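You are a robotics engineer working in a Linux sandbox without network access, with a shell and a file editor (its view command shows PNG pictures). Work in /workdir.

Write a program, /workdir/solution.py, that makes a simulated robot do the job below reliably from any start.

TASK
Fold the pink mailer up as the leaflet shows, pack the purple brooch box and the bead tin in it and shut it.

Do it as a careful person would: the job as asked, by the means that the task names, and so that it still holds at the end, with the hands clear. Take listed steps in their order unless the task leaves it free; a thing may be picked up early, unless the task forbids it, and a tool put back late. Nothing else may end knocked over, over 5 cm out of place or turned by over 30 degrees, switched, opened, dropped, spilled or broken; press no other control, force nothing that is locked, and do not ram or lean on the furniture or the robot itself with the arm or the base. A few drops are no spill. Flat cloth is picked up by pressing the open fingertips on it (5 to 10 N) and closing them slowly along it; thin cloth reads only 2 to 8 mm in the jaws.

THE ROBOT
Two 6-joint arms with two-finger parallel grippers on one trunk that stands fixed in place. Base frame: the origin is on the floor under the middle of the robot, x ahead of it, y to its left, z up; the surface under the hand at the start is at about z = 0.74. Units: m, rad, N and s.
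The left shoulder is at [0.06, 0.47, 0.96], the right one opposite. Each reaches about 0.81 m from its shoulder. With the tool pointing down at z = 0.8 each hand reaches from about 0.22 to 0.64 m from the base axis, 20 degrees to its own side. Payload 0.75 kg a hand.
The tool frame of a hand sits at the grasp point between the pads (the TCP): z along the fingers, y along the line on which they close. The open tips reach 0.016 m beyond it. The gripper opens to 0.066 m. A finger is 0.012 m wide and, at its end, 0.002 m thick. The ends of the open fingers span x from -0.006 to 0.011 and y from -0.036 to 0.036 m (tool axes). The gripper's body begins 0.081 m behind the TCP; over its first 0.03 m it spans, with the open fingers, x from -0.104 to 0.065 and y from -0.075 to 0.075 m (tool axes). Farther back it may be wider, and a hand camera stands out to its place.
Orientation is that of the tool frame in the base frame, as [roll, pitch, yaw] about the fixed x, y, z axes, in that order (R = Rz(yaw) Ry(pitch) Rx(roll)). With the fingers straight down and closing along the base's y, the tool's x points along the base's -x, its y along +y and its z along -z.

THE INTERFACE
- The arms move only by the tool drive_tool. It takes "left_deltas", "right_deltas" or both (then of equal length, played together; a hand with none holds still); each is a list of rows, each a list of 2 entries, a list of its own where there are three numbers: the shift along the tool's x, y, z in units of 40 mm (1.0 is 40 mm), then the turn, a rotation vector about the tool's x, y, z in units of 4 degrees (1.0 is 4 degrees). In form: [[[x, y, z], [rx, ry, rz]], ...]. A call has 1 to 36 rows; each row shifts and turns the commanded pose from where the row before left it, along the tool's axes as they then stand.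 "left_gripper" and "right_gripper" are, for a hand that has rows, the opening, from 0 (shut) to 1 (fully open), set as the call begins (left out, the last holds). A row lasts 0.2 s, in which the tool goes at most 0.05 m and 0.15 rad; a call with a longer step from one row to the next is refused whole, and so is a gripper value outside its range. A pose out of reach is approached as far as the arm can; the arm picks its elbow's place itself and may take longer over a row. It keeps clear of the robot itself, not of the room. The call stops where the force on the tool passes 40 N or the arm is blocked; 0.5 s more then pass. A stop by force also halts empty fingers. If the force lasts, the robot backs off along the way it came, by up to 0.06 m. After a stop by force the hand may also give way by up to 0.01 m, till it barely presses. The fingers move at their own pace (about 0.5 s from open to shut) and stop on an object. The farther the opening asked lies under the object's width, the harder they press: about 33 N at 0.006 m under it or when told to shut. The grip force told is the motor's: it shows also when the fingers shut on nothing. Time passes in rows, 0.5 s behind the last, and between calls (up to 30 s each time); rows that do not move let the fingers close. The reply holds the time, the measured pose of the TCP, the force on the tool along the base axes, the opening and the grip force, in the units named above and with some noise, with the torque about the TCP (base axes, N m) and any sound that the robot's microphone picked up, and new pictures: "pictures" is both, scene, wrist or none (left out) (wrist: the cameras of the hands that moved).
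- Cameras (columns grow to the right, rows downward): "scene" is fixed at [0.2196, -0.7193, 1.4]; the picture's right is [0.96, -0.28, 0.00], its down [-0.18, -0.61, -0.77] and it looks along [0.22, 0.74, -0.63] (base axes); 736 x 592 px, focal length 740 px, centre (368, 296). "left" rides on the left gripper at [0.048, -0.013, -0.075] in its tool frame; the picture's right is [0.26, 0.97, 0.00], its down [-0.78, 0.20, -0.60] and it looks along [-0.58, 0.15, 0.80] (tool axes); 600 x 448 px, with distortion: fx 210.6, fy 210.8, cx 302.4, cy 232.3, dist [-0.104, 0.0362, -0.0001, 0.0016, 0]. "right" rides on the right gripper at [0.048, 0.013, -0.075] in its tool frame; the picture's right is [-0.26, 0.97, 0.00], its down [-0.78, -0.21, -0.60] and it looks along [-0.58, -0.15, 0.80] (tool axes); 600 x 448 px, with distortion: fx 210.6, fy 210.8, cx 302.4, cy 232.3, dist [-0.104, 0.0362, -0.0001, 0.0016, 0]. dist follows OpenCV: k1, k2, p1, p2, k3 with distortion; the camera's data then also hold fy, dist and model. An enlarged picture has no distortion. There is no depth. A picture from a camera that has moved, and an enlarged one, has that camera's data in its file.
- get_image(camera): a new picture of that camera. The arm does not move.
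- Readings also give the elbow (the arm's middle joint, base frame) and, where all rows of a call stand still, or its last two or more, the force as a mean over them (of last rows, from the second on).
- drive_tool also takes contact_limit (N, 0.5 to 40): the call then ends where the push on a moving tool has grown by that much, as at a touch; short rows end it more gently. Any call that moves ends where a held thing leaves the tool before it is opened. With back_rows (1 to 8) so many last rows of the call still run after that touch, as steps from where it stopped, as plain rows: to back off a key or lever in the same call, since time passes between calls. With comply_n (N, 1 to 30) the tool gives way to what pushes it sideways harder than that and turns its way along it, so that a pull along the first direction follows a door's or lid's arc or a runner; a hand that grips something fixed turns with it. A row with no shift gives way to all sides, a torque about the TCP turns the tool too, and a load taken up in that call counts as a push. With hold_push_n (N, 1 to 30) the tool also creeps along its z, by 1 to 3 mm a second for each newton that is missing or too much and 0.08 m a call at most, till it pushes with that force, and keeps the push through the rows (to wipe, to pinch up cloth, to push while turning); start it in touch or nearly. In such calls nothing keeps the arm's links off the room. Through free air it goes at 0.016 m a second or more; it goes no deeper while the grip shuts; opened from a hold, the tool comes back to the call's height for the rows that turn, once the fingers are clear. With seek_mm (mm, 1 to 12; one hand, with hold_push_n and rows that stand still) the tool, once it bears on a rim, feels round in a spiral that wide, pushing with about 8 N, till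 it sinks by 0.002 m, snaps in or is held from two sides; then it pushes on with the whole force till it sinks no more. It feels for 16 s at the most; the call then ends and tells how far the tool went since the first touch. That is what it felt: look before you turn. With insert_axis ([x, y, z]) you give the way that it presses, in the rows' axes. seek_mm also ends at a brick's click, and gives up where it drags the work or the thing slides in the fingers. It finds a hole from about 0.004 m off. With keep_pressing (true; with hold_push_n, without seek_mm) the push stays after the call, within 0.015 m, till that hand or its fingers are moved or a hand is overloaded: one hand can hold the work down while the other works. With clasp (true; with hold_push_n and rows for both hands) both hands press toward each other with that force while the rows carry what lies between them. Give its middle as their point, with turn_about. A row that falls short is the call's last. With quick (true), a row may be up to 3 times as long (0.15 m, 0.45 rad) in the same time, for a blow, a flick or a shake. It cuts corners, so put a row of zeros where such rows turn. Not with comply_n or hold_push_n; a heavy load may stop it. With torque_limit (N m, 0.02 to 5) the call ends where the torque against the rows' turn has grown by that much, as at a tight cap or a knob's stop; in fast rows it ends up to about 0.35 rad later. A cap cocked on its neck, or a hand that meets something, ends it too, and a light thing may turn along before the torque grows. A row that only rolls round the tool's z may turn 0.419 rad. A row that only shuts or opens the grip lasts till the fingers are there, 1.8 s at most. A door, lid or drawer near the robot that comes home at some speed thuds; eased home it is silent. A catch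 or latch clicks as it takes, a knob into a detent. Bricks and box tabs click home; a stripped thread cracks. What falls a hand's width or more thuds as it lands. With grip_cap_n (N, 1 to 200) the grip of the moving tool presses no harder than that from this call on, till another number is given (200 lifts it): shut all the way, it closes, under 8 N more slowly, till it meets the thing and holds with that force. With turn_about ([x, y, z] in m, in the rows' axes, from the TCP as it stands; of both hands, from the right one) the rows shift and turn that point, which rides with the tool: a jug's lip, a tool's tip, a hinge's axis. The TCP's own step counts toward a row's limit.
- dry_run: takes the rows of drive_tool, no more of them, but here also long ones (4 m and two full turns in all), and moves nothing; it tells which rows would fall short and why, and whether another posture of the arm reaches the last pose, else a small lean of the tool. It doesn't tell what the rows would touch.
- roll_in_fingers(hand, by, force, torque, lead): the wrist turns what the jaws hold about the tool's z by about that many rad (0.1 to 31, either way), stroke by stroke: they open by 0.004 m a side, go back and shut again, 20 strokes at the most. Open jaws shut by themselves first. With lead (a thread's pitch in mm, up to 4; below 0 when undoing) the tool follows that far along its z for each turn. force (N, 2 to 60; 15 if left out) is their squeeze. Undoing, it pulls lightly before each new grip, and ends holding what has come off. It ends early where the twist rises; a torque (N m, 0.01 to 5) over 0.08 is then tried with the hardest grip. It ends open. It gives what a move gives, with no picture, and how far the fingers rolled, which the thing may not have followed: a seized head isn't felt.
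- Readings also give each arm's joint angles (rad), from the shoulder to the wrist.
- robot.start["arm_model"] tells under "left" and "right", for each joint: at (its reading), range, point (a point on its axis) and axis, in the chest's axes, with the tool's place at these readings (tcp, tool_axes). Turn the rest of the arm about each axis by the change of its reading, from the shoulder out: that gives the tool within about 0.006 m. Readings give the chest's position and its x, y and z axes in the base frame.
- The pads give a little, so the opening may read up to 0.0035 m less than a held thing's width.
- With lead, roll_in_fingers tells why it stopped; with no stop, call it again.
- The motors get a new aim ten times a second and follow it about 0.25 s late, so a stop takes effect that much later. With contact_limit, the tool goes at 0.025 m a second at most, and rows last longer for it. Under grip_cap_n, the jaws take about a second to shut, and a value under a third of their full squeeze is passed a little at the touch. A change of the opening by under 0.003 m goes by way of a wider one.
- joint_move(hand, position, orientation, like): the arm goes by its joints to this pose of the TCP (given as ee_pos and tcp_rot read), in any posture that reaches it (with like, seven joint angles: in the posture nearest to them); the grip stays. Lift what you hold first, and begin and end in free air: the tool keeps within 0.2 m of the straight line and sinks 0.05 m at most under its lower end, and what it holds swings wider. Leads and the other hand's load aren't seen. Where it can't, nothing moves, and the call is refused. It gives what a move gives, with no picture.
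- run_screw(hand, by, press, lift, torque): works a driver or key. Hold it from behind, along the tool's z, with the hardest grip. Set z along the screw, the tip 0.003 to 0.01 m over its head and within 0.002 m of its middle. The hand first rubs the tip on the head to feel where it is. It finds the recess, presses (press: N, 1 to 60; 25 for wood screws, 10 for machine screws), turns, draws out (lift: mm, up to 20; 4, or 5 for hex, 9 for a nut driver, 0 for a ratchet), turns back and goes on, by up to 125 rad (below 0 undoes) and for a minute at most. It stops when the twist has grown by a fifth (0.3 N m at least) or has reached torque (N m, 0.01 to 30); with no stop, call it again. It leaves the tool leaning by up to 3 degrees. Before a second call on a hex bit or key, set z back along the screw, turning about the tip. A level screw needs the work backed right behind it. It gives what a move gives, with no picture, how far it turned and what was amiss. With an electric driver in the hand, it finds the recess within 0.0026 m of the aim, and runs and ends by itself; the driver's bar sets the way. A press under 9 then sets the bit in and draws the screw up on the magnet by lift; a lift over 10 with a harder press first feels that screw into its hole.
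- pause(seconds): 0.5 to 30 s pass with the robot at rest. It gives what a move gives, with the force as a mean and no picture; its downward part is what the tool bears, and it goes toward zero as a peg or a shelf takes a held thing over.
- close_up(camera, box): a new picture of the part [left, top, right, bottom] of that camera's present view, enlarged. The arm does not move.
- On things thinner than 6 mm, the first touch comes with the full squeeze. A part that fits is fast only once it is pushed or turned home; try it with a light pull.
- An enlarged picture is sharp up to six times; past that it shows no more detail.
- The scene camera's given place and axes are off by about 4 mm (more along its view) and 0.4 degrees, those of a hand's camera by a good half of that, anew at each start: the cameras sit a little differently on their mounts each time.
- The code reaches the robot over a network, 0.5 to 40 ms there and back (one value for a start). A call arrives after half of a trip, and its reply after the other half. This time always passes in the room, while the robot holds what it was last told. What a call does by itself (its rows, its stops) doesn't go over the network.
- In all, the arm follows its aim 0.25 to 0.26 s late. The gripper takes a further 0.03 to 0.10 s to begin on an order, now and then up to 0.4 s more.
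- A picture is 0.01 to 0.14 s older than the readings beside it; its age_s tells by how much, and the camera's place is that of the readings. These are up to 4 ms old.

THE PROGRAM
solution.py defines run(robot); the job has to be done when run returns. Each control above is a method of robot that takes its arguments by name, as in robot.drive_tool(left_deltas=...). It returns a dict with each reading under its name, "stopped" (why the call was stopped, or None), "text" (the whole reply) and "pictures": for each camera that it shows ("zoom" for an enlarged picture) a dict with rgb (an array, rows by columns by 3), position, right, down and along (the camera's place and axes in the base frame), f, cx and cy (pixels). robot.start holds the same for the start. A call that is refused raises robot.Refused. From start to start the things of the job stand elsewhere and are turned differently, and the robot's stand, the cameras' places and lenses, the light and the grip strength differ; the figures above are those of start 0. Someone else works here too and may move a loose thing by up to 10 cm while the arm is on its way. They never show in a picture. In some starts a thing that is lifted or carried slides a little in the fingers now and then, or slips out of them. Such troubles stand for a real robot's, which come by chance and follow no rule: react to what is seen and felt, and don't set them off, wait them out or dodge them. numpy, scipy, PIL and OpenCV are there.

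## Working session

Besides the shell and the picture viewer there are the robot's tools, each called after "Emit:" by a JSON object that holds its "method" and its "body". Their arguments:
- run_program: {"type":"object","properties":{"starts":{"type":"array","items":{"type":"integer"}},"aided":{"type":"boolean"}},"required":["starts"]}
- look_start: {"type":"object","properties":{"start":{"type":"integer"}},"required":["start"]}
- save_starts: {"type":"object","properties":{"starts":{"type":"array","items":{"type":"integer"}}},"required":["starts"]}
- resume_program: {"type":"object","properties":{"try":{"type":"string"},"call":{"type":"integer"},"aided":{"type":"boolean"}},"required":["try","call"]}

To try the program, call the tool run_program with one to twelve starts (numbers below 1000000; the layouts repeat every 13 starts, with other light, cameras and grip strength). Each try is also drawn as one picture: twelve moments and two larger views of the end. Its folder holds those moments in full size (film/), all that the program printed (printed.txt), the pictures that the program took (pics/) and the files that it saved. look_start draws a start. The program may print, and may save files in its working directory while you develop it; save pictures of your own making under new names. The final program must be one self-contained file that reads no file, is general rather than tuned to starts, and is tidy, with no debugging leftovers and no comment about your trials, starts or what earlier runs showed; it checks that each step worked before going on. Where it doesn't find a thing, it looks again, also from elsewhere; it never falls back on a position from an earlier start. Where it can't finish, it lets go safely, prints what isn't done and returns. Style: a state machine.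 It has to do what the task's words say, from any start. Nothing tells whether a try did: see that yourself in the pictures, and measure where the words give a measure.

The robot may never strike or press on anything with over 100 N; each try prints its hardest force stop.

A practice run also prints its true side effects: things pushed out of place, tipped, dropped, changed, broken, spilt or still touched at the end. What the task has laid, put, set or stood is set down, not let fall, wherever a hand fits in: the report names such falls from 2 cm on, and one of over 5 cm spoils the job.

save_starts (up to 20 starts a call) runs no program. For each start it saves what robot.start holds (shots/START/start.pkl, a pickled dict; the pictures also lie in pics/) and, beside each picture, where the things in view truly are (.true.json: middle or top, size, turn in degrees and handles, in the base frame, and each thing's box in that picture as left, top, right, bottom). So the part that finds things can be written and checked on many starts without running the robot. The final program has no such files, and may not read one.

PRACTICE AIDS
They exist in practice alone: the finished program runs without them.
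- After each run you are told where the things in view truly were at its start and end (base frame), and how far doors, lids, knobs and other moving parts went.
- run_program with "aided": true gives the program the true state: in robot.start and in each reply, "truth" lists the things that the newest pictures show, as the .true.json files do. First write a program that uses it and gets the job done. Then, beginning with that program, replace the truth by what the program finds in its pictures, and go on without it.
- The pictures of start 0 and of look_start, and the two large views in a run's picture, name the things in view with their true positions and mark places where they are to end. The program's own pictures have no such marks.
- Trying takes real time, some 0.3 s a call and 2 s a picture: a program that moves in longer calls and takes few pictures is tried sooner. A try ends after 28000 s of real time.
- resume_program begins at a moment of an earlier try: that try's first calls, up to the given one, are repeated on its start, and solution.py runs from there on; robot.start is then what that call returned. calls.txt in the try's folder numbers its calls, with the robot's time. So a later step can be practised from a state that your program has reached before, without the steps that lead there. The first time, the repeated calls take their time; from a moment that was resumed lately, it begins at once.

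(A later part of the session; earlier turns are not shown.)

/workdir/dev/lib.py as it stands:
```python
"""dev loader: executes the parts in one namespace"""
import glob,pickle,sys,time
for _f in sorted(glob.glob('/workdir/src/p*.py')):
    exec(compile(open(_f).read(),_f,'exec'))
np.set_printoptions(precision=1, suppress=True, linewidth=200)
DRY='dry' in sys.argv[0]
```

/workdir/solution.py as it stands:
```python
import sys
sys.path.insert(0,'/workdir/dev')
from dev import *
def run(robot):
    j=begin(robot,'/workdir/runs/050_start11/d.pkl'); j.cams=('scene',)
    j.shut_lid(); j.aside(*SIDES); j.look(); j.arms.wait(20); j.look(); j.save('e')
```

```bash
cd /workdir; cat src/p6_steps.py; cat dev/dev.py
```

```text
# ---------------------------------------------------------------- the steps of the job

class Job(Folder):

    def aside(self, *sides):
        """Takes hands out of the way, to where their cameras see the mailer."""
        poses = {side: at((side * 125, -75, 220), tool((side * 0.35, -0.45, 1), V)) for side in sides}
        self.travel(poses, grip={side: OPEN for side in sides})

    def slide_to(self, goal, force=4):
        """Drags the mailer under both hands to a pose on the table."""
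        arms = self.arms
        for side in SIDES:
            self.hold(side, (side * 190, 0), leaning(side, 8, 20), force)
        start, held = arms.frame, {side: arms.wanted(side) for side in SIDES}
        paths = {side: [inverse(start) @ blend(start, goal, share) @ held[side] for share in sweep(0, 1, 0.25)]
                 for side in SIDES}
        push = {side: force * (0.55 * unit(paths[side][-1][:3, 3] - held[side][:3, 3]) - Z) for side in SIDES}
        arms.move(paths, step=7, swing=2, push=push, stay=1)
        self.note('slid')
        arms.frame = goal
        self.rise(*SIDES)

    def take_wing(self):
        """Gets the jaws round the lid's left wing."""
        arms, root, length = self.arms, np.array([-WING_ROOT, 198, 0]), WING_TIP - WING_ROOT
        self.hold(RIGHT, (60, 198), leaning(RIGHT, 35))
        self.pry(LEFT, root, -U, length, -V, 40)
        self.rise(LEFT, height=60)
        on_arc = self.scoop(LEFT, root, -U, length, tool(leaning(LEFT, 48), V))
        arms.move({LEFT: [on_arc(15), on_arc(30)]}, step=6, push={LEFT: NO_PUSH})
        self.angles["wing", LEFT] = 34
        arms.move({LEFT: self.on_wing(0, 0, 36, 30)}, grip={LEFT: 26})
        arms.move({LEFT: self.on_wing(0, 0, 36)}, grip={LEFT: 0}, stay=3)
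        self.note('gripped')
        self.rise(RIGHT, height=30)

    @staticmethod
    def on_wing(wall, lid, wing, depth=18):
        pose = folded({"back": wall, "lid": lid, ("wing", LEFT): wing})["wing", LEFT]
        return pose @ at((-WING_ROOT - depth, 198, CARD / 2), tool((-cos(10), sin(10), 0), V))

    def crease_back(self, top=158):
        """Swings the lid over by its wing and presses the back wall so far that it stands upright when let go."""
        arms = self.arms

        def swung(wall):
            lid = np.interp(wall, (60, 110, 145, 165), (0, -15, -18, -26))
            return self.on_wing(wall, lid, np.interp(wall, (0, 80, 120, 150), (36, 8, 0, -15)))

        def on_wall(wall):
            return at(apply(folded({"back": wall})["back"], (30, HALF_DEPTH + 50, 0)), tool(leaning(RIGHT, 18, 25), Z))

        def swing(start, end, push):
            for wall in sweep(start, end, 10) if DRY else ():
                self.angles.update({"back": wall, "lid": np.interp(wall, (60, 110, 145, 165), (0, -15, -18, -26)), ("wing", LEFT): np.interp(wall, (0, 80, 120, 150), (36, 8, 0, -15))})
                arms.move({LEFT: swung(wall)}, step=40, swing=12)
            if not DRY:
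                arms.move({LEFT: [swung(wall) for wall in sweep(start, end, 10)]}, step=12, push={LEFT: push})

        self.hold(RIGHT, (-10, -42), leaning(RIGHT, 24, 0), entry=(0, 0, 25))
        swing(0, 60, -2 * V + Z)
        swing(60, 108, -3 * V - Z)
        arms.move({LEFT: swung(110)}, push={LEFT: -3 * V - 5 * Z}, stay=2)
        self.rise(RIGHT, height=12)
        self.note('free')
        self.shift(RIGHT, (220, -15, 90))
        swing(110, 148, -2 * V - 5 * Z)
        self.note('over')
        arms.move({RIGHT: [place((170, 15, 70)) @ on_wall(130), place((0, 8, 25)) @ on_wall(130)]}, step=30)
        arms.move({RIGHT: [on_wall(140), on_wall(150), on_wall(top)], LEFT: [swung(148), swung(150), swung(top)]}, step=8,
                  push={RIGHT: -5 * Z, LEFT: -2 * Z})
        self.note('top')
        self.insist(RIGHT, [V, Z], 7)
        self.note('top')
        arms.move({RIGHT: place((0, 8, 25)) @ on_wall(130), LEFT: swung(148)}, push={RIGHT: NO_PUSH, LEFT: -2 * V - 3 * Z})
        self.shift(RIGHT, (190, 10, 45), step=30)
        swing(148, 95, NO_PUSH)
        arms.move({LEFT: swung(95)}, grip={LEFT: 40}, stay=2)
        arms.move({LEFT: self.on_wing(95, -10, 5, 85)})
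        arms.move({LEFT: at((-190, 30, 190), tool(leaning(LEFT, 45), V))}, step=30)
        self.angles.update({"back": 88, "lid": 0, ("wing", LEFT): 5})

    def crease_front(self, top=149):
        arms, length = self.arms, 60.3
        root = np.array([36, -HALF_DEPTH, 0])
        self.hold(RIGHT, (86, 14), leaning(RIGHT, 42, 0), entry=(45, -20, 50))
        self.pry(LEFT, root, -V, length, -U, 40)
        on_arc = self.scoop(LEFT, root, -V, length, tool(leaning(LEFT, 33, -62), -U), depth=10)
        self.note('under')
        self.work(LEFT, [on_arc(angle) for angle in sweep(0, 60, 10)], 2 * Z + 2 * V, step=7)
        self.note('60')
        self.work(LEFT, [on_arc(angle) for angle in sweep(60, 110)], 4.5 * V, step=8)
        self.note('110')
        self.work(LEFT, [on_arc(angle) for angle in sweep(110, top, 10)], 3 * V - 5 * Z, step=8)
        self.note('top')
        self.insist(LEFT, [Z], 7)
        self.note('top')
        self.work(LEFT, [on_arc(angle) for angle in sweep(top, 70)], NO_PUSH, step=10)
        self.angles["front"] = 88
        self.rise(LEFT, height=90)
        self.let_go(RIGHT, (45, -20, 45))

    def fold_ear(self, side, end, top=142):
        """Pushes an ear of the front (end -1) or back wall round its upright crease."""
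        arms, name = self.arms, ("front ear" if end < 0 else "back ear", side)
        wall = self.angles["front" if end < 0 else "back"]
        height = 15
        hinge = np.array([side * EAR_ROOT, end * (HALF_DEPTH + height / np.tan(np.radians(wall))), height])

        axes = tool(leaning(side, 52, -17), -V) if end > 0 else tool(leaning(side, 35), Z)

        def behind(angle, radius=43, off=5):
            way = side * cos(angle) * U - end * sin(angle) * V
            return at(hinge + radius * way + off * (side * sin(angle) * U + end * cos(angle) * V), axes)

        first = self.angles[name]
        start = behind(first, off=26)
        self.travel({side: place(65 * Z + 55 * side * U) @ start}, grip={side: 0})
        arms.move({side: start})
        arms.move({side: [behind(angle) for angle in sweep(first, top)]}, step=10)
        self.note('top')
        arms.wait(4)
        arms.move({side: [behind(angle) for angle in sweep(top, 55, 30)]}, step=14)
        self.angles[name] = 80
        self.shift(side, (side * 70, 0, 65))

    def fold_ears(self, side):
        self.hold(-side, (-side * 20, -20), leaning(-side, 21))
        for end in (1, -1):
            self.fold_ear(side, end)
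        self.rise(-side)

    @staticmethod
    def on_flap(side, outer, roll, panel, reach, v=-33):
        """A point on the outside of a side flap, `reach` from its pair of top creases."""
        top = np.interp(roll, (0, 80, 180), (0, 60, 90))
        pose = folded({("outer", side): outer, ("top", side): top, ("inner", side): roll - top})[panel, side]
        return apply(pose, (side * (INNER_ROOT + reach if panel == "inner" else TOP_ROOT - reach), v, 0))

    def raise_flap(self, side):
        """Brings a side flap up and over with one finger, so that it stays standing."""
        arms, way = self.arms, side * U
        root, length = np.array([side * HALF_WIDTH, -4, 0]), INNER_TIP - HALF_WIDTH
        axes = tool(leaning(side, 48) - 0.2 * V, -V)
        tip = finger(axes, way)
        self.pry(side, root + 64.4 * way, way, length - 64.4, -V, 55)
        self.scoop(side, root, way, length - 4, axes)
        shapes = (5, 20), (16, 22), (30, 28), (45, 42), (58, 60), (68, 78)
        path = [at(self.on_flap(side, *shape, "inner", 46, -4), axes, tip) for shape in shapes]
        self.work(side, path, -way, step=10)
        arms.wait(4)
        self.work(side, [place(12 * Z) @ path[-1], place(125 * way + 35 * Z) @ path[-1]], NO_PUSH)

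    def roll_flap(self, side):
        """Pinches the flap over the ears till its tabs are home."""
        arms, way = self.arms, side * U
        axes = tool(leaning(side, 56) - 0.2 * V, -V)
        tip = finger(axes, Z)
        arms.move({side: at((side * 195, -33, 103), axes, tip)})
        shapes = (46, 31), (60, 38), (72, 46), (82, 55)
        self.work(side, [at(self.on_flap(side, *shape, "inner", 51), axes, tip) for shape in shapes], -way, step=10)
        for roll, depth, reach, down in ((68, 22, 47, 2), (82, 22, 39, 2), (95, 20, 30, 2), (108, 18, 23, 2),
                                         (120, 17, 19, 2), (134, 19, 21, 5), (148, 24, 25, 5)):
            outer, inner = self.on_flap(side, 89, roll, "outer", depth), self.on_flap(side, 89, roll, "inner", reach)
            pose = at((outer + inner) / 2, tool(side * unit(np.cross(V, inner - outer)) - 0.2 * V, -V))
            self.work(side, pose, -way - down * Z, step=8, grip={side: min(OPEN, np.linalg.norm(inner - outer) - 1)})

        def pinch(width, lean, down, opening, **options):
            pose = at((side * (99.7 - width / 2), -33, 26), tool(leaning(side, lean) - 0.2 * V, -V))
            self.work(side, pose, -down * Z, step=5, swing=3, grip={side: opening}, **options)

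        pinch(21, 0, 4, 21)
        pinch(10, 8, 0, 5, stay=2)
        pinch(10, -5, 8, 7, stay=2)
        pinch(10, 0, 0, 26, stay=1)
        self.rise(side, height=85)
        self.angles.update({("outer", side): 90, ("top", side): 80, ("inner", side): 100,
                            ("back ear", side): 90, ("front ear", side): 90})

    def seat_flap(self, side):
        """Presses on top of a rolled side wall."""
        arms, spot = self.arms, (side * 92, -12)
        axes = tool(Z + 0.1 * side * U - 0.25 * V, -V)
        arms.move({side: at((*spot, 85), axes)}, grip={side: 0}, stay=2)
        level = self.land(side, spot, axes, 66)
        for force in 8, 14:
            arms.move({side: at((*spot, level - 1), axes)}, push={side: -force * Z}, stay=3)
        self.note(f'seated {level:.1f}')
        self.rise(side, height=90)

    def fold_side(self, side):
        self.hold(-side, (-side * 24, -18), leaning(-side, 21))
        self.raise_flap(side)
        self.roll_flap(side)
        self.seat_flap(side)
        self.let_go(-side, (-side * 10, 0, 85))

    def carry_to(self, side, goal):
        """Moves the mailer by a finished side wall."""
        arms = self.arms
        pose = at((side * 95, -22, 44), tool(Z - 0.3 * V, -V))
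        self.travel({side: place(50 * Z - 15 * V) @ pose}, grip={side: 40})
        arms.move({side: pose})
        arms.move({side: pose}, grip={side: 0}, stay=3)
        arms.move({side: inverse(arms.frame) @ goal @ pose}, step=8, swing=3, stay=1)
        arms.frame = goal
        arms.move({side: pose}, grip={side: 40}, stay=2)
        self.shift(side, 50 * Z - 15 * V)

    def on_panel(self, name, changes, spot, back, camera):
        """A pose with the fingers in a panel's plane; spot and directions are those of the flat blank."""
        return folded({**self.angles, **changes})[name] @ at((*spot, CARD / 2), tool((*back, 0), np.r_[camera, 0]))

    def bend_wings(self, top=85, lean=32):
        """Takes both wings between the jaws and turns them forward."""
        arms = self.arms

        def held(side, angle, out=0):
            back = np.array([side * sin(lean), cos(lean)])
            return self.on_panel(("wing", side), {("wing", side): angle}, (side * 121, 200) + out * back, back, (side, 0))

        first = {side: self.angles["wing", side] for side in SIDES}
        self.travel({side: held(side, first[side], 60) for side in SIDES}, grip={side: 44 for side in SIDES})
        arms.move({side: held(side, first[side]) for side in SIDES})
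        arms.move({side: held(side, first[side]) for side in SIDES}, grip={side: 0 for side in SIDES}, stay=3)
        arms.move({side: [held(side, angle) for angle in np.linspace(first[side], top, 7)] for side in SIDES}, swing=5)
        arms.wait(4)
        arms.move({side: [held(side, angle) for angle in sweep(top, 50)] for side in SIDES})
        self.angles.update({("wing", side): 45 for side in SIDES})
        arms.move({side: held(side, 50) for side in SIDES}, grip={side: 30 for side in SIDES}, stay=2)
        arms.move({side: held(side, 50, 55) for side in SIDES})

    def crease_wing(self, side):
        """Pinches a wing toward the lid, one finger behind the lid, so that it stays square."""
        lid, axes = folded(self.angles)["lid"], tool((side * sin(58), cos(58), 0), V)

        def astride(u, ahead, behind):
            return lid @ at((side * u, 196, CARD / 2 + (ahead - behind) / 2), axes)

        def go(u, ahead, behind, push, **options):
            self.work(side, astride(u, ahead, behind), -side * push * U, grip={side: ahead + behind}, **options)

        self.hold(-side, (-side * 22, -12), unit((-side * 0.08, -0.2, 1)), camera=V, entry=(0, -17, 85))
        self.travel({side: astride(165, 28, 16)}, grip={side: 44})
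        go(112, 28, 16, 0, step=12)
        go(88, 34, 10, 2.5, step=6)
        go(68, 31, 3, 3, step=6)
        go(54, 15, 2, 1.5, step=4, stay=2)
        self.note('pinched')
        self.arms.wait(3)
        go(68, 32, 10, 0, step=6)
        go(150, 32, 14, 0)
        self.angles["wing", side] = 88
        self.let_go(-side, (0, -20, 80))

    def hold_rim(self, side, force=14):
        """Pins the mailer by the top of a finished side wall, clear of the lid's way."""
        self.hold(side, (side * 94.5, -22), leaning(side, 48), force, entry=(side * 25, 0, 35), level=66, camera=-V)

    def bend_tuck(self, side=RIGHT, top=92, lean=24):
        """Takes the tuck flap between the jaws and turns it forward."""
        arms, back = self.arms, np.array([side * sin(lean), cos(lean)])

        def held(angle, out=0):
            return self.on_panel("tuck", {"tuck": angle}, (side * 36, 274) + out * back, back, (side, 0))

        first = self.angles["tuck"]
        self.hold_rim(-side)
        self.travel({side: place(side * 85 * U) @ held(first, 10)}, grip={side: 44})
        arms.move({side: held(first)})
        arms.move({side: held(first)}, grip={side: 0}, stay=3)
        arms.move({side: [held(angle) for angle in sweep(first, top)]}, swing=5)
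        arms.wait(3)
        arms.move({side: [held(angle) for angle in sweep(top, 52)]})
        self.angles["tuck"] = 50
        arms.move({side: held(52)}, grip={side: 30}, stay=2)
        arms.move({side: held(52, 55)})
        self.let_go(-side, (-side * 30, 0, 30))


    def on_item(self, pose, side):
        """The grip on a thing whose pose has its length along y, leaning toward its near end."""
        return pose @ at((0, -6, 6), tool((0, -0.2, 1), V))

    def pick(self, side, pose, width):
        arms, grip = self.arms, self.on_item(pose, side)
        self.travel({side: place(70 * Z) @ grip}, grip={side: OPEN})
        arms.move({side: grip}, step=15)
        arms.move({side: grip}, grip={side: 0}, stay=4)
        self.note('picked')
        self.shift(side, 60 * Z, step=15)

    def pack(self, side, width):
        arms, grip = self.arms, self.on_item(place((side * (56 - width / 2), -4, CARD)), side)
        self.shift(side, 35 * Z)
        self.travel({side: place((side * 120, -75, 100)) @ grip})
        arms.move({side: [place((0, -25, 85)) @ grip, place((0, -6, 50)) @ grip, place(8 * Z) @ grip]}, step=15)
        arms.move({side: place(-Z) @ grip}, step=4, push={side: -3 * Z}, stay=1)
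        self.note('set')
        arms.move({side: place(-Z) @ grip}, grip={side: min(OPEN, width + 8)}, push={side: NO_PUSH}, stay=3)
        arms.move({side: [place((0, -6, 50)) @ grip, place((0, -30, 95)) @ grip]})

    def shut_lid(self, side=RIGHT):
        """Pinches the corner of lid and tuck flap, leads the flap in behind the front wall and presses the lid down."""
        arms = self.arms

        def contacts(rise, tuck, back):
            self.angles.update({"back": back, "lid": 180 - back - rise, "tuck": tuck})
            poses = folded(self.angles)
            return apply(poses["lid"], (side * 20, TUCK_ROOT - 35, 0)), apply(poses["tuck"], (side * 20, TUCK_ROOT + 36, 0))

        def pinching(rise, tuck, back=87):
            on_lid, on_tuck = contacts(rise, tuck, back)
            outward, lean = unit(np.cross(U, on_lid - on_tuck)), np.interp(rise, (35, 80), (10, 54))
            axes = tool(outward * cos(lean) + side * U * sin(lean), side * U)
            return at((on_lid + on_tuck) / 2, axes), min(OPEN, np.linalg.norm(on_lid - on_tuck)), outward

        def pressing(rise, tilt):
            axes = turn(U, tilt) @ tool(leaning(side, 10), side * U)
            return at(contacts(rise, 90, 87)[0], axes, finger(axes, V, width))

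        rise = 180 - self.angles["back"] - self.angles["lid"]
        self.hold_rim(-side)
        pose, width, outward = pinching(rise, self.angles["tuck"], self.angles["back"])
        self.travel({side: place(18 * outward + 110 * side * U) @ pose}, grip={side: OPEN})
        arms.move({side: [place(14 * outward + 15 * side * U) @ pose, place(4 * outward) @ pose]}, step=14)
        for stage in (min(rise, 82), 58), (70, 66), (58, 76), (47, 87), (38, 97), (32, 105), (26, 105), (20, 100):
            pose, width, outward = pinching(*stage)
            self.work(side, pose, -2.5 * outward, step=8, swing=5, grip={side: width})
            self.note(f'{stage[0]:.0f}')
        self.work(side, [pressing(17, 20), pressing(14, -8)], -3 * Z, step=6, swing=5)
        self.note('turned')
        self.work(side, pressing(0, -8), -7 * Z, step=5, stay=2)
        self.note('down')
        arms.wait(8)
        self.rise(side, height=130)
        self.note('free')
        self.let_go(-side, (-side * 30, 0, 60))
from lib import *
import os
def short(n): return ''.join(w[0] for w in n.split()[2:])
KEY={'bw':'back','fw':'front','l':'lid','tf':'tuck'}
for s,c in((-1,'l'),(1,'r')):
    for k,n in(('lw','wing'),('be','back ear'),('fe','front ear'),('ow','outer'),('wt','top'),('iw','inner')): KEY[c+k]=(n,s)
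class Count:
    def __init__(s,robot,n): s.r=robot; s.n=n; s.start=robot.start; s.Refused=getattr(robot,'Refused',Exception)
    def __getattr__(s,k):
        def f(**kw):
            s.n+=1; r=getattr(s.r,k)(**kw)
            if 'clock' in r:
                with open('log.txt','a') as g: g.write(f"{s.n} {r['clock']:.0f}s "+' | '.join(f"{h[0]} p{(np.array(r[h+'_ee_pos'])*1000-(0,0,740)).round().astype(int)} F{np.array(r[h+'_contact_force']).round().astype(int)} q{np.degrees(np.array(r[h+'_joint angles'])[JOINTS]).round().astype(int)} w{r[h+'_width']*1000:.1f}" for h in('left','right')).replace('  ',' ').replace('  ',' ')+'\n')
            if r.get('stopped'): print(f'[{s.n}] STOPPED',r['stopped'][:90])
            for l in r['text'].split('\n'):
                if k in('drive_tool','pause') and not any(w in l for w in('stopped in','clock','_ee_pos','tcp_rot','force','torque:','width','joint','elbow','chest','truth','stops so far')) and l.strip(): print(f'   [{s.n}]>>',l[:160])
            return r
        return f
def truth(job,tag,cams=('scene','left','right')):
    rb=job.arms.robot; A={}; T={}; pics={}
    for c in cams:
        r=rb.get_image(camera=c); p=r['pictures'][c]; pics[c]=p
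        for t in r.get('truth',[]):
            T[t['name']]=t
            if 'now' in t: A[short(t['name'])]=t['now']
        im=p['rgb'][...,::-1].copy(); cv2.putText(im,f'{rb.n} {tag}',(5,22),0,0.7,(0,255,255),2); cv2.imwrite(f's{rb.n:03d}.jpg',im)
    r=job.arms.reading
    v=job.arms.frame[:3,1]; ax={short(k):np.array(t['axis']) for k,t in T.items() if 'axis' in t}
    def via(keys,sg):
        for k in keys:
            if k in ax:
                a=ax[k]*(-1 if k[0]=='r' else 1)*sg
                return np.degrees(np.arctan2(a[2],a@v*sg))
    for k,keys,sg in(('bw',('lbe','rbe'),1),('fw',('lfe','rfe'),-1)):
        if k not in A and via(keys,sg) is not None: A[k]=via(keys,sg)
    if 'l' not in A and 'bw' in A and via(('llw','rlw'),1) is not None: A['l']=wrap(via(('llw','rlw'),1)-A['bw'])
    m=T.get('pink mailer'); o=f'[{rb.n} {r["clock"]:.0f}s] {tag}:'
    if m: o+=f" M={m['centre'][0]*1000:.0f},{m['centre'][1]*1000:.0f},{m['yaw']:.0f}"+(f" tilt{m['tilt']}" if m.get('tilt') else '')
    o+=''.join(f' {k}={v:.0f}' for k,v in sorted(A.items()) if abs(v)>1.5)
    return o,T,A,pics
class Dev(Job):
    cams=('scene','left')
    def note(s,tag,cams=None):
        o,T,A,_=truth(s,tag,cams or s.cams)
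        for side in SIDES:
            p=s.tip(side); w=apply(s.arms.wanted(side),TIP)
            if p[2]<150 or np.linalg.norm(p-w)>3: o+=f' |{NAME[side][0]} {p.round(0)} e{(p-w).round(1)} w{s.arms.width(side):.0f}'
        print(o)
    def look(s,tag='look'):
        o,T,A,pics=truth(s,tag); print(o); s.things=T
        pickle.dump(dict(pics=pics,reading={k:v for k,v in s.arms.reading.items() if k!='pictures'},T=T,A=A,frame=s.arms.frame,angles=dict(s.angles)),open(f'look{s.arms.robot.n:03d}.pkl','wb'))
        if 'pink mailer' in T:
            m=T['pink mailer']; s.arms.frame=on_table(m['centre'][0]*1000,m['centre'][1]*1000,m['yaw'])
        s.angles.update({KEY[k]:v for k,v in A.items()})
    def save(s,name):
        a=s.arms; keep=a.robot,a.reading; s.n=a.robot.n; a.robot=a.reading=None
        pickle.dump(s.__dict__,open(name+'.pkl','wb')); a.robot,a.reading=keep; print('SAVED',name,'call',s.n)
Hand.bend=np.zeros(6)
def begin(robot,path=None,cls=Dev):
    if path:
        j=cls.__new__(cls); j.__dict__=pickle.load(open(path,'rb')); j.arms.robot=Count(robot,j.n); j.arms.reading=robot.start; return j
    j=cls(Count(robot,0))
    for s,off,xy in((-1,[0.45,-0.12,-0.28,0.37,-1.33,-0.89],[-3.4,1.0,0]),(1,[0.21,-0.13,0.25,-0.78,-0.46,1.22],[-1.7,-0.9,0])):
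        j.arms.hands[s].offsets=np.radians(off); j.arms.hands[s].shift=np.array(xy)
    return j
```

```bash
cd /workdir; cat dev/blank.py; echo ------; cat dev/a3.py; echo -----; cat dev/lib.py; echo ----; cat dev/fake.py; echo ----; cat runs/022_start11/solution.py; ls shots/0 shots/0/pics; cat shots/0/pics/*scene.true.json | head -c 2500
```

```text
import cv2
from kin import *
from scipy.optimize import least_squares
from scipy.ndimage import map_coordinates, gaussian_filter1d
TH=0.0028
half=[(0,296.3),(61,296.3),(69,295),(76,290),(81,283),(83,274.5),(82.6,241.8),(87.3,241.8),(87.3,234.6),(139.2,217),(139.3,175.5),(130.5,161.2),(122,147.8),(113.4,138),(104.6,130.8),(96,126.3),None,
(94.8,119.8),(128,117.7),(152.6,104.3),(152.6,68.6),None,(159.4,58.7),(166,58.3),(225.3,55.4),(225.3,45),None,(225.3,20),(225.3,-20),None,(225.3,-45),(225.3,-55.4),(166,-58.3),(159.4,-58.7),None,
(152.6,-68.6),(152.6,-103.8),(128,-117.3),(94.8,-119.4),None,(94.8,-121.8),(11,-121.8),None]
def outline(step=4):
    P=[];N=[]
    for a,b in zip(half,half[1:]):
        if a is None or b is None: continue
        a=np.array(a,float);b=np.array(b,float);L=np.linalg.norm(b-a)
        if L<6: continue
        n=max(1,int((L-2)/step)); d=(b-a)/L
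        for t in (np.arange(n)+.5)/n:
            for s in (1,-1):
                p=a+d*(1+t*(L-2)); P.append([s*p[0],p[1],TH*1000]); N.append([s*-d[1],d[0],0])
    return np.array(P)/1000,np.array(N,float)
OP,ON=outline()
def camT(p): return T_(p['position'],np.c_[p['right'],p['down'],p['along']])
def proj(p,Tc,X):
    d=(X-Tc[:3,3])@Tc[:3,:3]; z=np.maximum(d[...,2],1e-3); x=d[...,0]/z; y=d[...,1]/z
    if 'dist' in p:
        k1,k2,p1,p2,k3=p['dist']; r2=np.minimum(x*x+y*y,6); g=1+r2*(k1+r2*(k2+r2*k3))
        x,y=x*g+2*p1*x*y+p2*(r2+2*x*x),y*g+p1*(r2+2*y*y)+2*p2*x*y
    return np.stack([p['cx']+p['f']*x,p['cy']+p.get('fy',p['f'])*y],-1)
def pinkness(rgb):
    f=cv2.GaussianBlur(rgb.astype('f4'),(0,0),0.6)
    return (0.55*f[...,0]+0.7*f[...,2]-1.25*f[...,1])/(f.mean(-1)+25)
def delta(T,x):
    return T_(T[:3,3]+x[:3],Ro.from_rotvec(x[3:]).as_matrix()@T[:3,:3])
def edges(p,Tc,rng,F):
    uv=proj(p,Tc,OP); uv2=proj(p,Tc,OP+0.001*ON); tg=proj(p,Tc,OP+0.001*np.cross(ON,[0,0,1]))-uv
    n=np.c_[tg[:,1],-tg[:,0]]; n/=np.linalg.norm(n,axis=1)[:,None]+1e-9; n*=np.sign(((uv2-uv)*n).sum(1))[:,None]
    s=np.arange(-rng-3,rng+3.01,0.5); S=uv[:,None]+s[None,:,None]*n[:,None]
    H,W=F.shape
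    prof=map_coordinates(F,[S[...,1]-.5,S[...,0]-.5],order=1,mode='nearest')
    lum=map_coordinates(p['rgb'].mean(-1),[S[...,1]-.5,S[...,0]-.5],order=1,mode='nearest')
    g=-gaussian_filter1d(prof,1.5,axis=1,order=1)
    g[:,:6]=0; g[:,-6:]=0
    k=g.argmax(1); i=np.arange(len(k)); k=np.clip(k,6,len(s)-7)
    off=s[k]+0.5*0.5*(g[i,k-1]-g[i,k+1])/np.minimum(g[i,k-1]-2*g[i,k]+g[i,k+1],-1e-9)
    E=uv+off[:,None]*n
    ok=(prof[i,k-6]>0.12)&(prof[i,k+6]<0.06)&(lum[i,k+6]>0.4*lum[i,k-6])&(E.min(1)>4)&(E[:,0]<W-4)&(E[:,1]<H-4)&(((OP-Tc[:3,3])@Tc[:3,2])>0.02)&(np.abs(off)<rng)
    return OP[ok],E[ok],n[ok]
def fit(p,Tc,ranges=(25,18,12,8,5,3,3)):
    F=pinkness(p['rgb'])
    for rng in ranges:
        X,E,n=edges(p,Tc,rng,F)
        if len(X)<10: return Tc,0,9,None
        f=lambda x: np.r_[((proj(p,delta(Tc,x),X)-E)*n).sum(1),x[:3]*rng*20,x[3:]*rng*2]
        o=least_squares(f,np.zeros(6),loss='cauchy',f_scale=max(0.4,rng/6),x_scale=[.01]*3+[.03]*3); Tc=delta(Tc,o.x)
    r=o.fun[:-6]
    return Tc,int((np.abs(r)<1).sum()),np.median(np.abs(r)),(X,E,n)
------
import sys,pickle,cv2
sys.path.insert(0,'/workdir/dev')
from blank import *
st,log=pickle.load(open('/workdir/runs/004_start11/log.pkl','rb'))
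ch={h:Chain(st['arm_model'][h]) for h in('left','right')}
out=pickle.load(open('/workdir/dev/cal11.pkl','rb'))
M0=T_([0.304,0.0,0.74],Rz(-87.7))
def grav(c,q):
    T,J,P=c.fk(q,True); A=J[3:].T
    coms=[(0.79,(P[1]+P[2])/2,1),(0.7,(P[2]+P[4])/2,2),(0.1,P[4],4),(0.65,T[:3,3]-0.12*T[:3,2]-0.02*T[:3,0],5)]
    tau=np.zeros(6)
    for m,x,last in coms:
        for i in range(last+1): tau[i]+=A[i]@np.cross(x-P[i],[0,0,-9.81*m])
    return tau
for h in ch:
    O=[o for o in out if o[0]==h]; c=ch[h]
    G=[grav(c,o[1]) for o in O]
    for mode in ('off','off+cam','off+cam+grav','off+cam+grav+dir','off+cam+grav+sgn','off+cam+grav+len','off+cam+grav+scale'):
        def model(x,k):
            o=O[k]; q=o[1]+x[:6]
            if 'grav' in mode: q=q+x[12:18]*G[k]
            if 'dir' in mode: q=q+x[21:27]*(o[1]-o[7])*100*0.01
            if 'sgn' in mode: q=q+x[21:27]*np.tanh(G[k]/0.1)
            if 'scale' in mode: q=q+x[21:27]*(o[1]-np.array([.7,.6,1.5,.5,1,0]))
            T=c.fk(q)
            if 'len' in mode: T=T_(x[21:24])@T
            return T_([x[18],x[19],0])@T
        def res(x,full=False):
            r=[]
            for k,o in enumerate(O):
                T=model(x,k)
                Tc=T@(T_(x[6:9],Ro.from_rotvec(x[9:12]).as_matrix()) if 'cam' in mode else np.eye(4))@o[4]
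                Tm=o[3]@o[4]
                d=np.linalg.inv(Tc)@Tm; tcp=np.linalg.inv(o[4])[:,3]
                r.append(np.r_[((Tm@tcp)-(Tc@tcp))[:3]*1000,np.degrees(Ro.from_matrix(Tm[:3,:3]@Tc[:3,:3].T).as_rotvec())*3])
            if full: return np.array(r)
            return np.r_[np.ravel(r),x[:6]/0.1,x[6:9]/0.004,x[9:12]/0.007,x[12:18]/0.1,x[18:21]/0.001,x[21:27]/(1 if 'dir' in mode else 0.1)]
        o=least_squares(res,np.zeros(27),x_scale=0.01); x=o.x; r=res(x,True)
        print(h,mode,'rms',r.std(0).round(2)); print('   off',np.degrees(x[:6]).round(2),'cam',(x[6:9]*1000).round(1),np.degrees(x[9:12]).round(2),'grav',np.degrees(x[12:18]).round(2),'xy',(x[18:20]*1000).round(1),'extra',x[21:27].round(4))
-----
"""dev loader: executes the parts in one namespace"""
import glob,pickle,sys,time
for _f in sorted(glob.glob('/workdir/src/p*.py')):
    exec(compile(open(_f).read(),_f,'exec'))
np.set_printoptions(precision=1, suppress=True, linewidth=200)
DRY='dry' in sys.argv[0]
----
from view import *
import view
class Fake:
    """follows the wanted joints exactly and reports what the hands come near"""
    def __init__(s): s.start=START; s.n=0; s.t=0; s.w={-1:66,1:66}; s.rows={-1:[],1:[]}; s.pts={}; s.out=[]
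    def read(s):
        r={'stopped':None,'text':'','clock':s.t}
        for side,h in s.job.arms.hands.items():
            P=h.chain(h.joints)[0]; q=np.zeros(7); q[JOINTS]=h.joints; n=NAME[side]
            r.update({n+'_ee_pos':P[:3,3]/1000,n+'_tcp_rot':Rotation.from_matrix(P[:3,:3]).as_euler('xyz'),n+'_joint angles':q,n+'_width':s.w[side]/1000})
        return r
    def pause(s,seconds): s.t+=seconds; s.n+=1; return s.read()
    def drive_tool(s,**kw):
        s.n+=1; job=s.job; M=job.arms.frame; T={n:cKDTree(p) for n,p in panelpts(job.angles).items()}; near={}; n=0; Q={}
        def rec(k,d,lim=7):
            if d<lim: near[k]=min(d,near.get(k,99))
        for side in SIDES:
            rows=kw.get(NAME[side]+'_deltas',[]); n=max(n,len(rows))
            if NAME[side]+'_gripper' in kw: s.w[side]=66*kw[NAME[side]+'_gripper']
            for a,b in rows:
                if np.linalg.norm(a)*40>50 or np.linalg.norm(b)*4>8.59: print('ROW TOO LONG',s.n,side,rows.index([a,b]),len(rows),np.array(a)*40,np.array(b)*4)
            Q[side]=s.rows[side]; s.rows[side]=[]
        HP={side:handpts(s.w[side]) for side in SIDES}
        for i in range(max(map(len,Q.values()))):
            W={}
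            for side in SIDES:
                h=job.arms.hands[side]; q=Q[side][i] if Q[side] else h.joints; P=inverse(M)@h.pose(q); c='LR'[side>0]
                W[side]={k:apply(P,p) for k,p in HP[side].items()}
                if not Q[side]: continue
                rec(c+' pitch',np.degrees(abs(q[4])),18); rec(c+' limit',np.degrees(min((q-h.limits[:,0]).min(),(h.limits[:,1]-q).min())),6); rec(c+' elbow',np.degrees(q[2]),42)
                for k,p in W[side].items():
                    for nn,t in T.items():
                        if k=='finger' and abs(job.angles.get(nn,0))<3 and t.data[:,2].max()<4: continue
                        rec(f'{c}{k}/{nm(nn)}',t.query(p,distance_upper_bound=12)[0].min()-1.4)
                    if k!='finger': rec(f'{c}{k}/table',p[:,2].min())
                    w_=apply(M,p); rec(f'{c}{k}/platform',np.hypot(np.maximum(w_[:,0]-178,0),np.maximum(w_[:,2]-833,0)).min(),12)
                    rec(f'{c}{k}/leaflet',(600+(w_[:,2]-740)*0.6-w_[:,0]).min(),10)
            rec('hands',cKDTree(np.vstack(list(W[-1].values()))).query(np.vstack(list(W[1].values())),distance_upper_bound=30)[0].min(),20)
        s.t+=0.2*n+0.5
        if near:
            f=sys._getframe(); L=[]
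            while f:
                if 'p6_' in f.f_code.co_filename or 'p5_' in f.f_code.co_filename: L.append(f'{f.f_code.co_name}:{f.f_lineno}')
                f=f.f_back
            print(f'{s.t:.0f}s','>'.join(L[::-1][:2]),' '.join(f'{k}={v:.0f}' for k,v in near.items()))
        return s.read()
class Dry(Job):
    def note(s,tag,cams=None): pass
    def look(s,tag=''): pass
    def land(s,side,spot,axes,level,tip=TIP): super().land(side,spot,axes,level,tip); return level
    def draw(s,tag,**angles):
        a=s.arms; check(tag,{k:(a.wanted(k),a.robot.w[k]) for k in SIDES},{**s.angles,**angles.get('a',{})},a.frame[0,3],a.frame[1,3],out=a.robot.out)
def dry(x0,angles={}):
    f=Fake(); j=Dry(f); f.job=j; j.arms.frame=on_table(x0,0,-90); j.angles.update(angles)
    for side,h in j.arms.hands.items():
        def row(q,F,h=h,side=side): f.rows[side].append(q); return Hand.aim_at(h,q,F)
        h.aim_at=row
    return j
----
import sys
sys.path.insert(0,'/workdir/dev')
from dev import *
def run(robot):
    j=begin(robot)
    j.arms.frame=on_table(304,0,-88); j.aside(*SIDES); j.look()
    a=j.arms
    # park the tin
    t=j.things['bead tin']; p=np.array(t['centre'])*1000; yaw=wrap(t['yaw'],180)
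    M=a.frame; a.frame=on_table(0,0,0); R=tool(Z,-turn(Z,yaw)@U); R2=tool(Z,-U)
    a.travel({1:at((p[0],p[1],60),R)}); a.move({1:at((p[0],p[1],5),R)},step=10); a.move({1:at((p[0],p[1],5),R)},grip={1:0},stay=3); print(a.width(1))
    a.move({1:[at((p[0],p[1],14),R),at((400,-430,14),R2),at((400,-430,5),R2)]}); a.move({1:at((400,-430,5),R2)},grip={1:66},stay=2); j.rise(1); a.frame=M
    j.aside(1); j.save('a')
    j.raise_lid(); j.look(); j.save('b')
    j.crease_back(); j.aside(*SIDES); j.look(); j.save('c')
shots/0:
pics
start.pkl

shots/0/pics:
000_left.json
000_left.png
000_left.true.json
000_right.json
000_right.png
000_right.true.json
000_scene.json
000_scene.png
000_scene.true.json
{"time_s": 0.0, "things": [{"name": "pink mailer", "centre": [0.333, 0.057, 0.741], "size": [0.196, 0.123, 0.003], "yaw": -123.0, "tilt": 0, "foot_top_z": [0.74, 0.743], "box": [212, 255, 350, 362]}, {"name": "purple brooch box", "centre": [0.285, 0.367, 0.749], "size": [0.075, 0.054, 0.018], "yaw": 43.0, "tilt": 0, "foot_top_z": [0.74, 0.758], "box": [192, 172, 247, 209]}, {"name": "pink mailer inside", "top": [0.337, 0.055, 0.743], "size": [0.152, 0.096], "yaw": -123.0}, {"name": "bead tin", "centre": [0.316, -0.266, 0.748], "size": [0.062, 0.046, 0.017], "yaw": -38.0, "tilt": 0, "foot_top_z": [0.74, 0.757], "box": [295, 465, 364, 524]}, {"name": "pink mailer right back ear", "centre": [0.343, -0.095, 0.741], "handles": [[0.328, -0.111, 0.741]], "moves": "turns", "axis": [-0.84, 0.54, 0.0], "pivot": [0.36, -0.073, 0.741], "now": 0.0, "shut_open": [90.0, 0.0], "box": [290, 359, 347, 400]}, {"name": "pink mailer left inner wall", "centre": [0.44, 0.222, 0.741], "handles": [[0.452, 0.241, 0.741]], "moves": "turns", "axis": [0.84, -0.54, 0.0], "pivot": [0.424, 0.197, 0.741], "now": 0.0, "shut_open":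 [90.0, 0.0], "box": [290, 212, 371, 243]}, {"name": "pink mailer left wall top", "centre": [0.422, 0.194, 0.741], "moves": "turns", "axis": [0.84, -0.54, 0.0], "pivot": [0.42, 0.191, 0.741], "now": 0.0, "shut_open": [90.0, 0.0], "box": [288, 231, 362, 246]}, {"name": "pink mailer right outer wall", "centre": [0.263, -0.051, 0.741], "moves": "turns", "axis": [-0.84, 0.54, 0.0], "pivot": [0.28, -0.025, 0.741], "now": 0.0, "shut_open": [90.0, 0.0], "box": [190, 341, 302, 397]}, {"name": "pink mailer right wall top", "centre": [0.245, -0.079, 0.741], "moves": "turns", "axis": [-0.84, 0.54, 0.0], "pivot": [0.247, -0.076, 0.741], "now": 0.0, "shut_open": [90.0, 0.0], "box": [191, 374, 282, 399]}, {"name": "pink mailer left outer wall", "centre": [0.404, 0.166, 0.741], "moves": "turns", "axis": [0.84, -0.54, 0.0], "pivot": [0.387, 0.14, 0.741], "now": 0.0, "shut_open": [90.0, 0.0], "box": [271, 232, 363, 270]}, {"name": "pink mailer right lid wing", "centre": [0.428, -0.135, 0.741], "handles": [[0.427, -0.16, 0.741]], "moves": "turns", "axis": [-0.84, 0.54, 0.0], "pivot": [0.438, -0.114, 0.741], "now": 0.0, "shut_open": [90.0, 0.0], "box": [352, 365, 439, 412]}, {"name": "pink mailer back wall", "centre": [0.411, 0.007, 0.741], "moves": "turns", "axis": [-0.54, -0.84, 0.0], "pivot": [0.385, 0.024, 0.741], "now": -0.0, "shut_open": [90.0, 0.0], "box": [303, 271, 390, 370
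```

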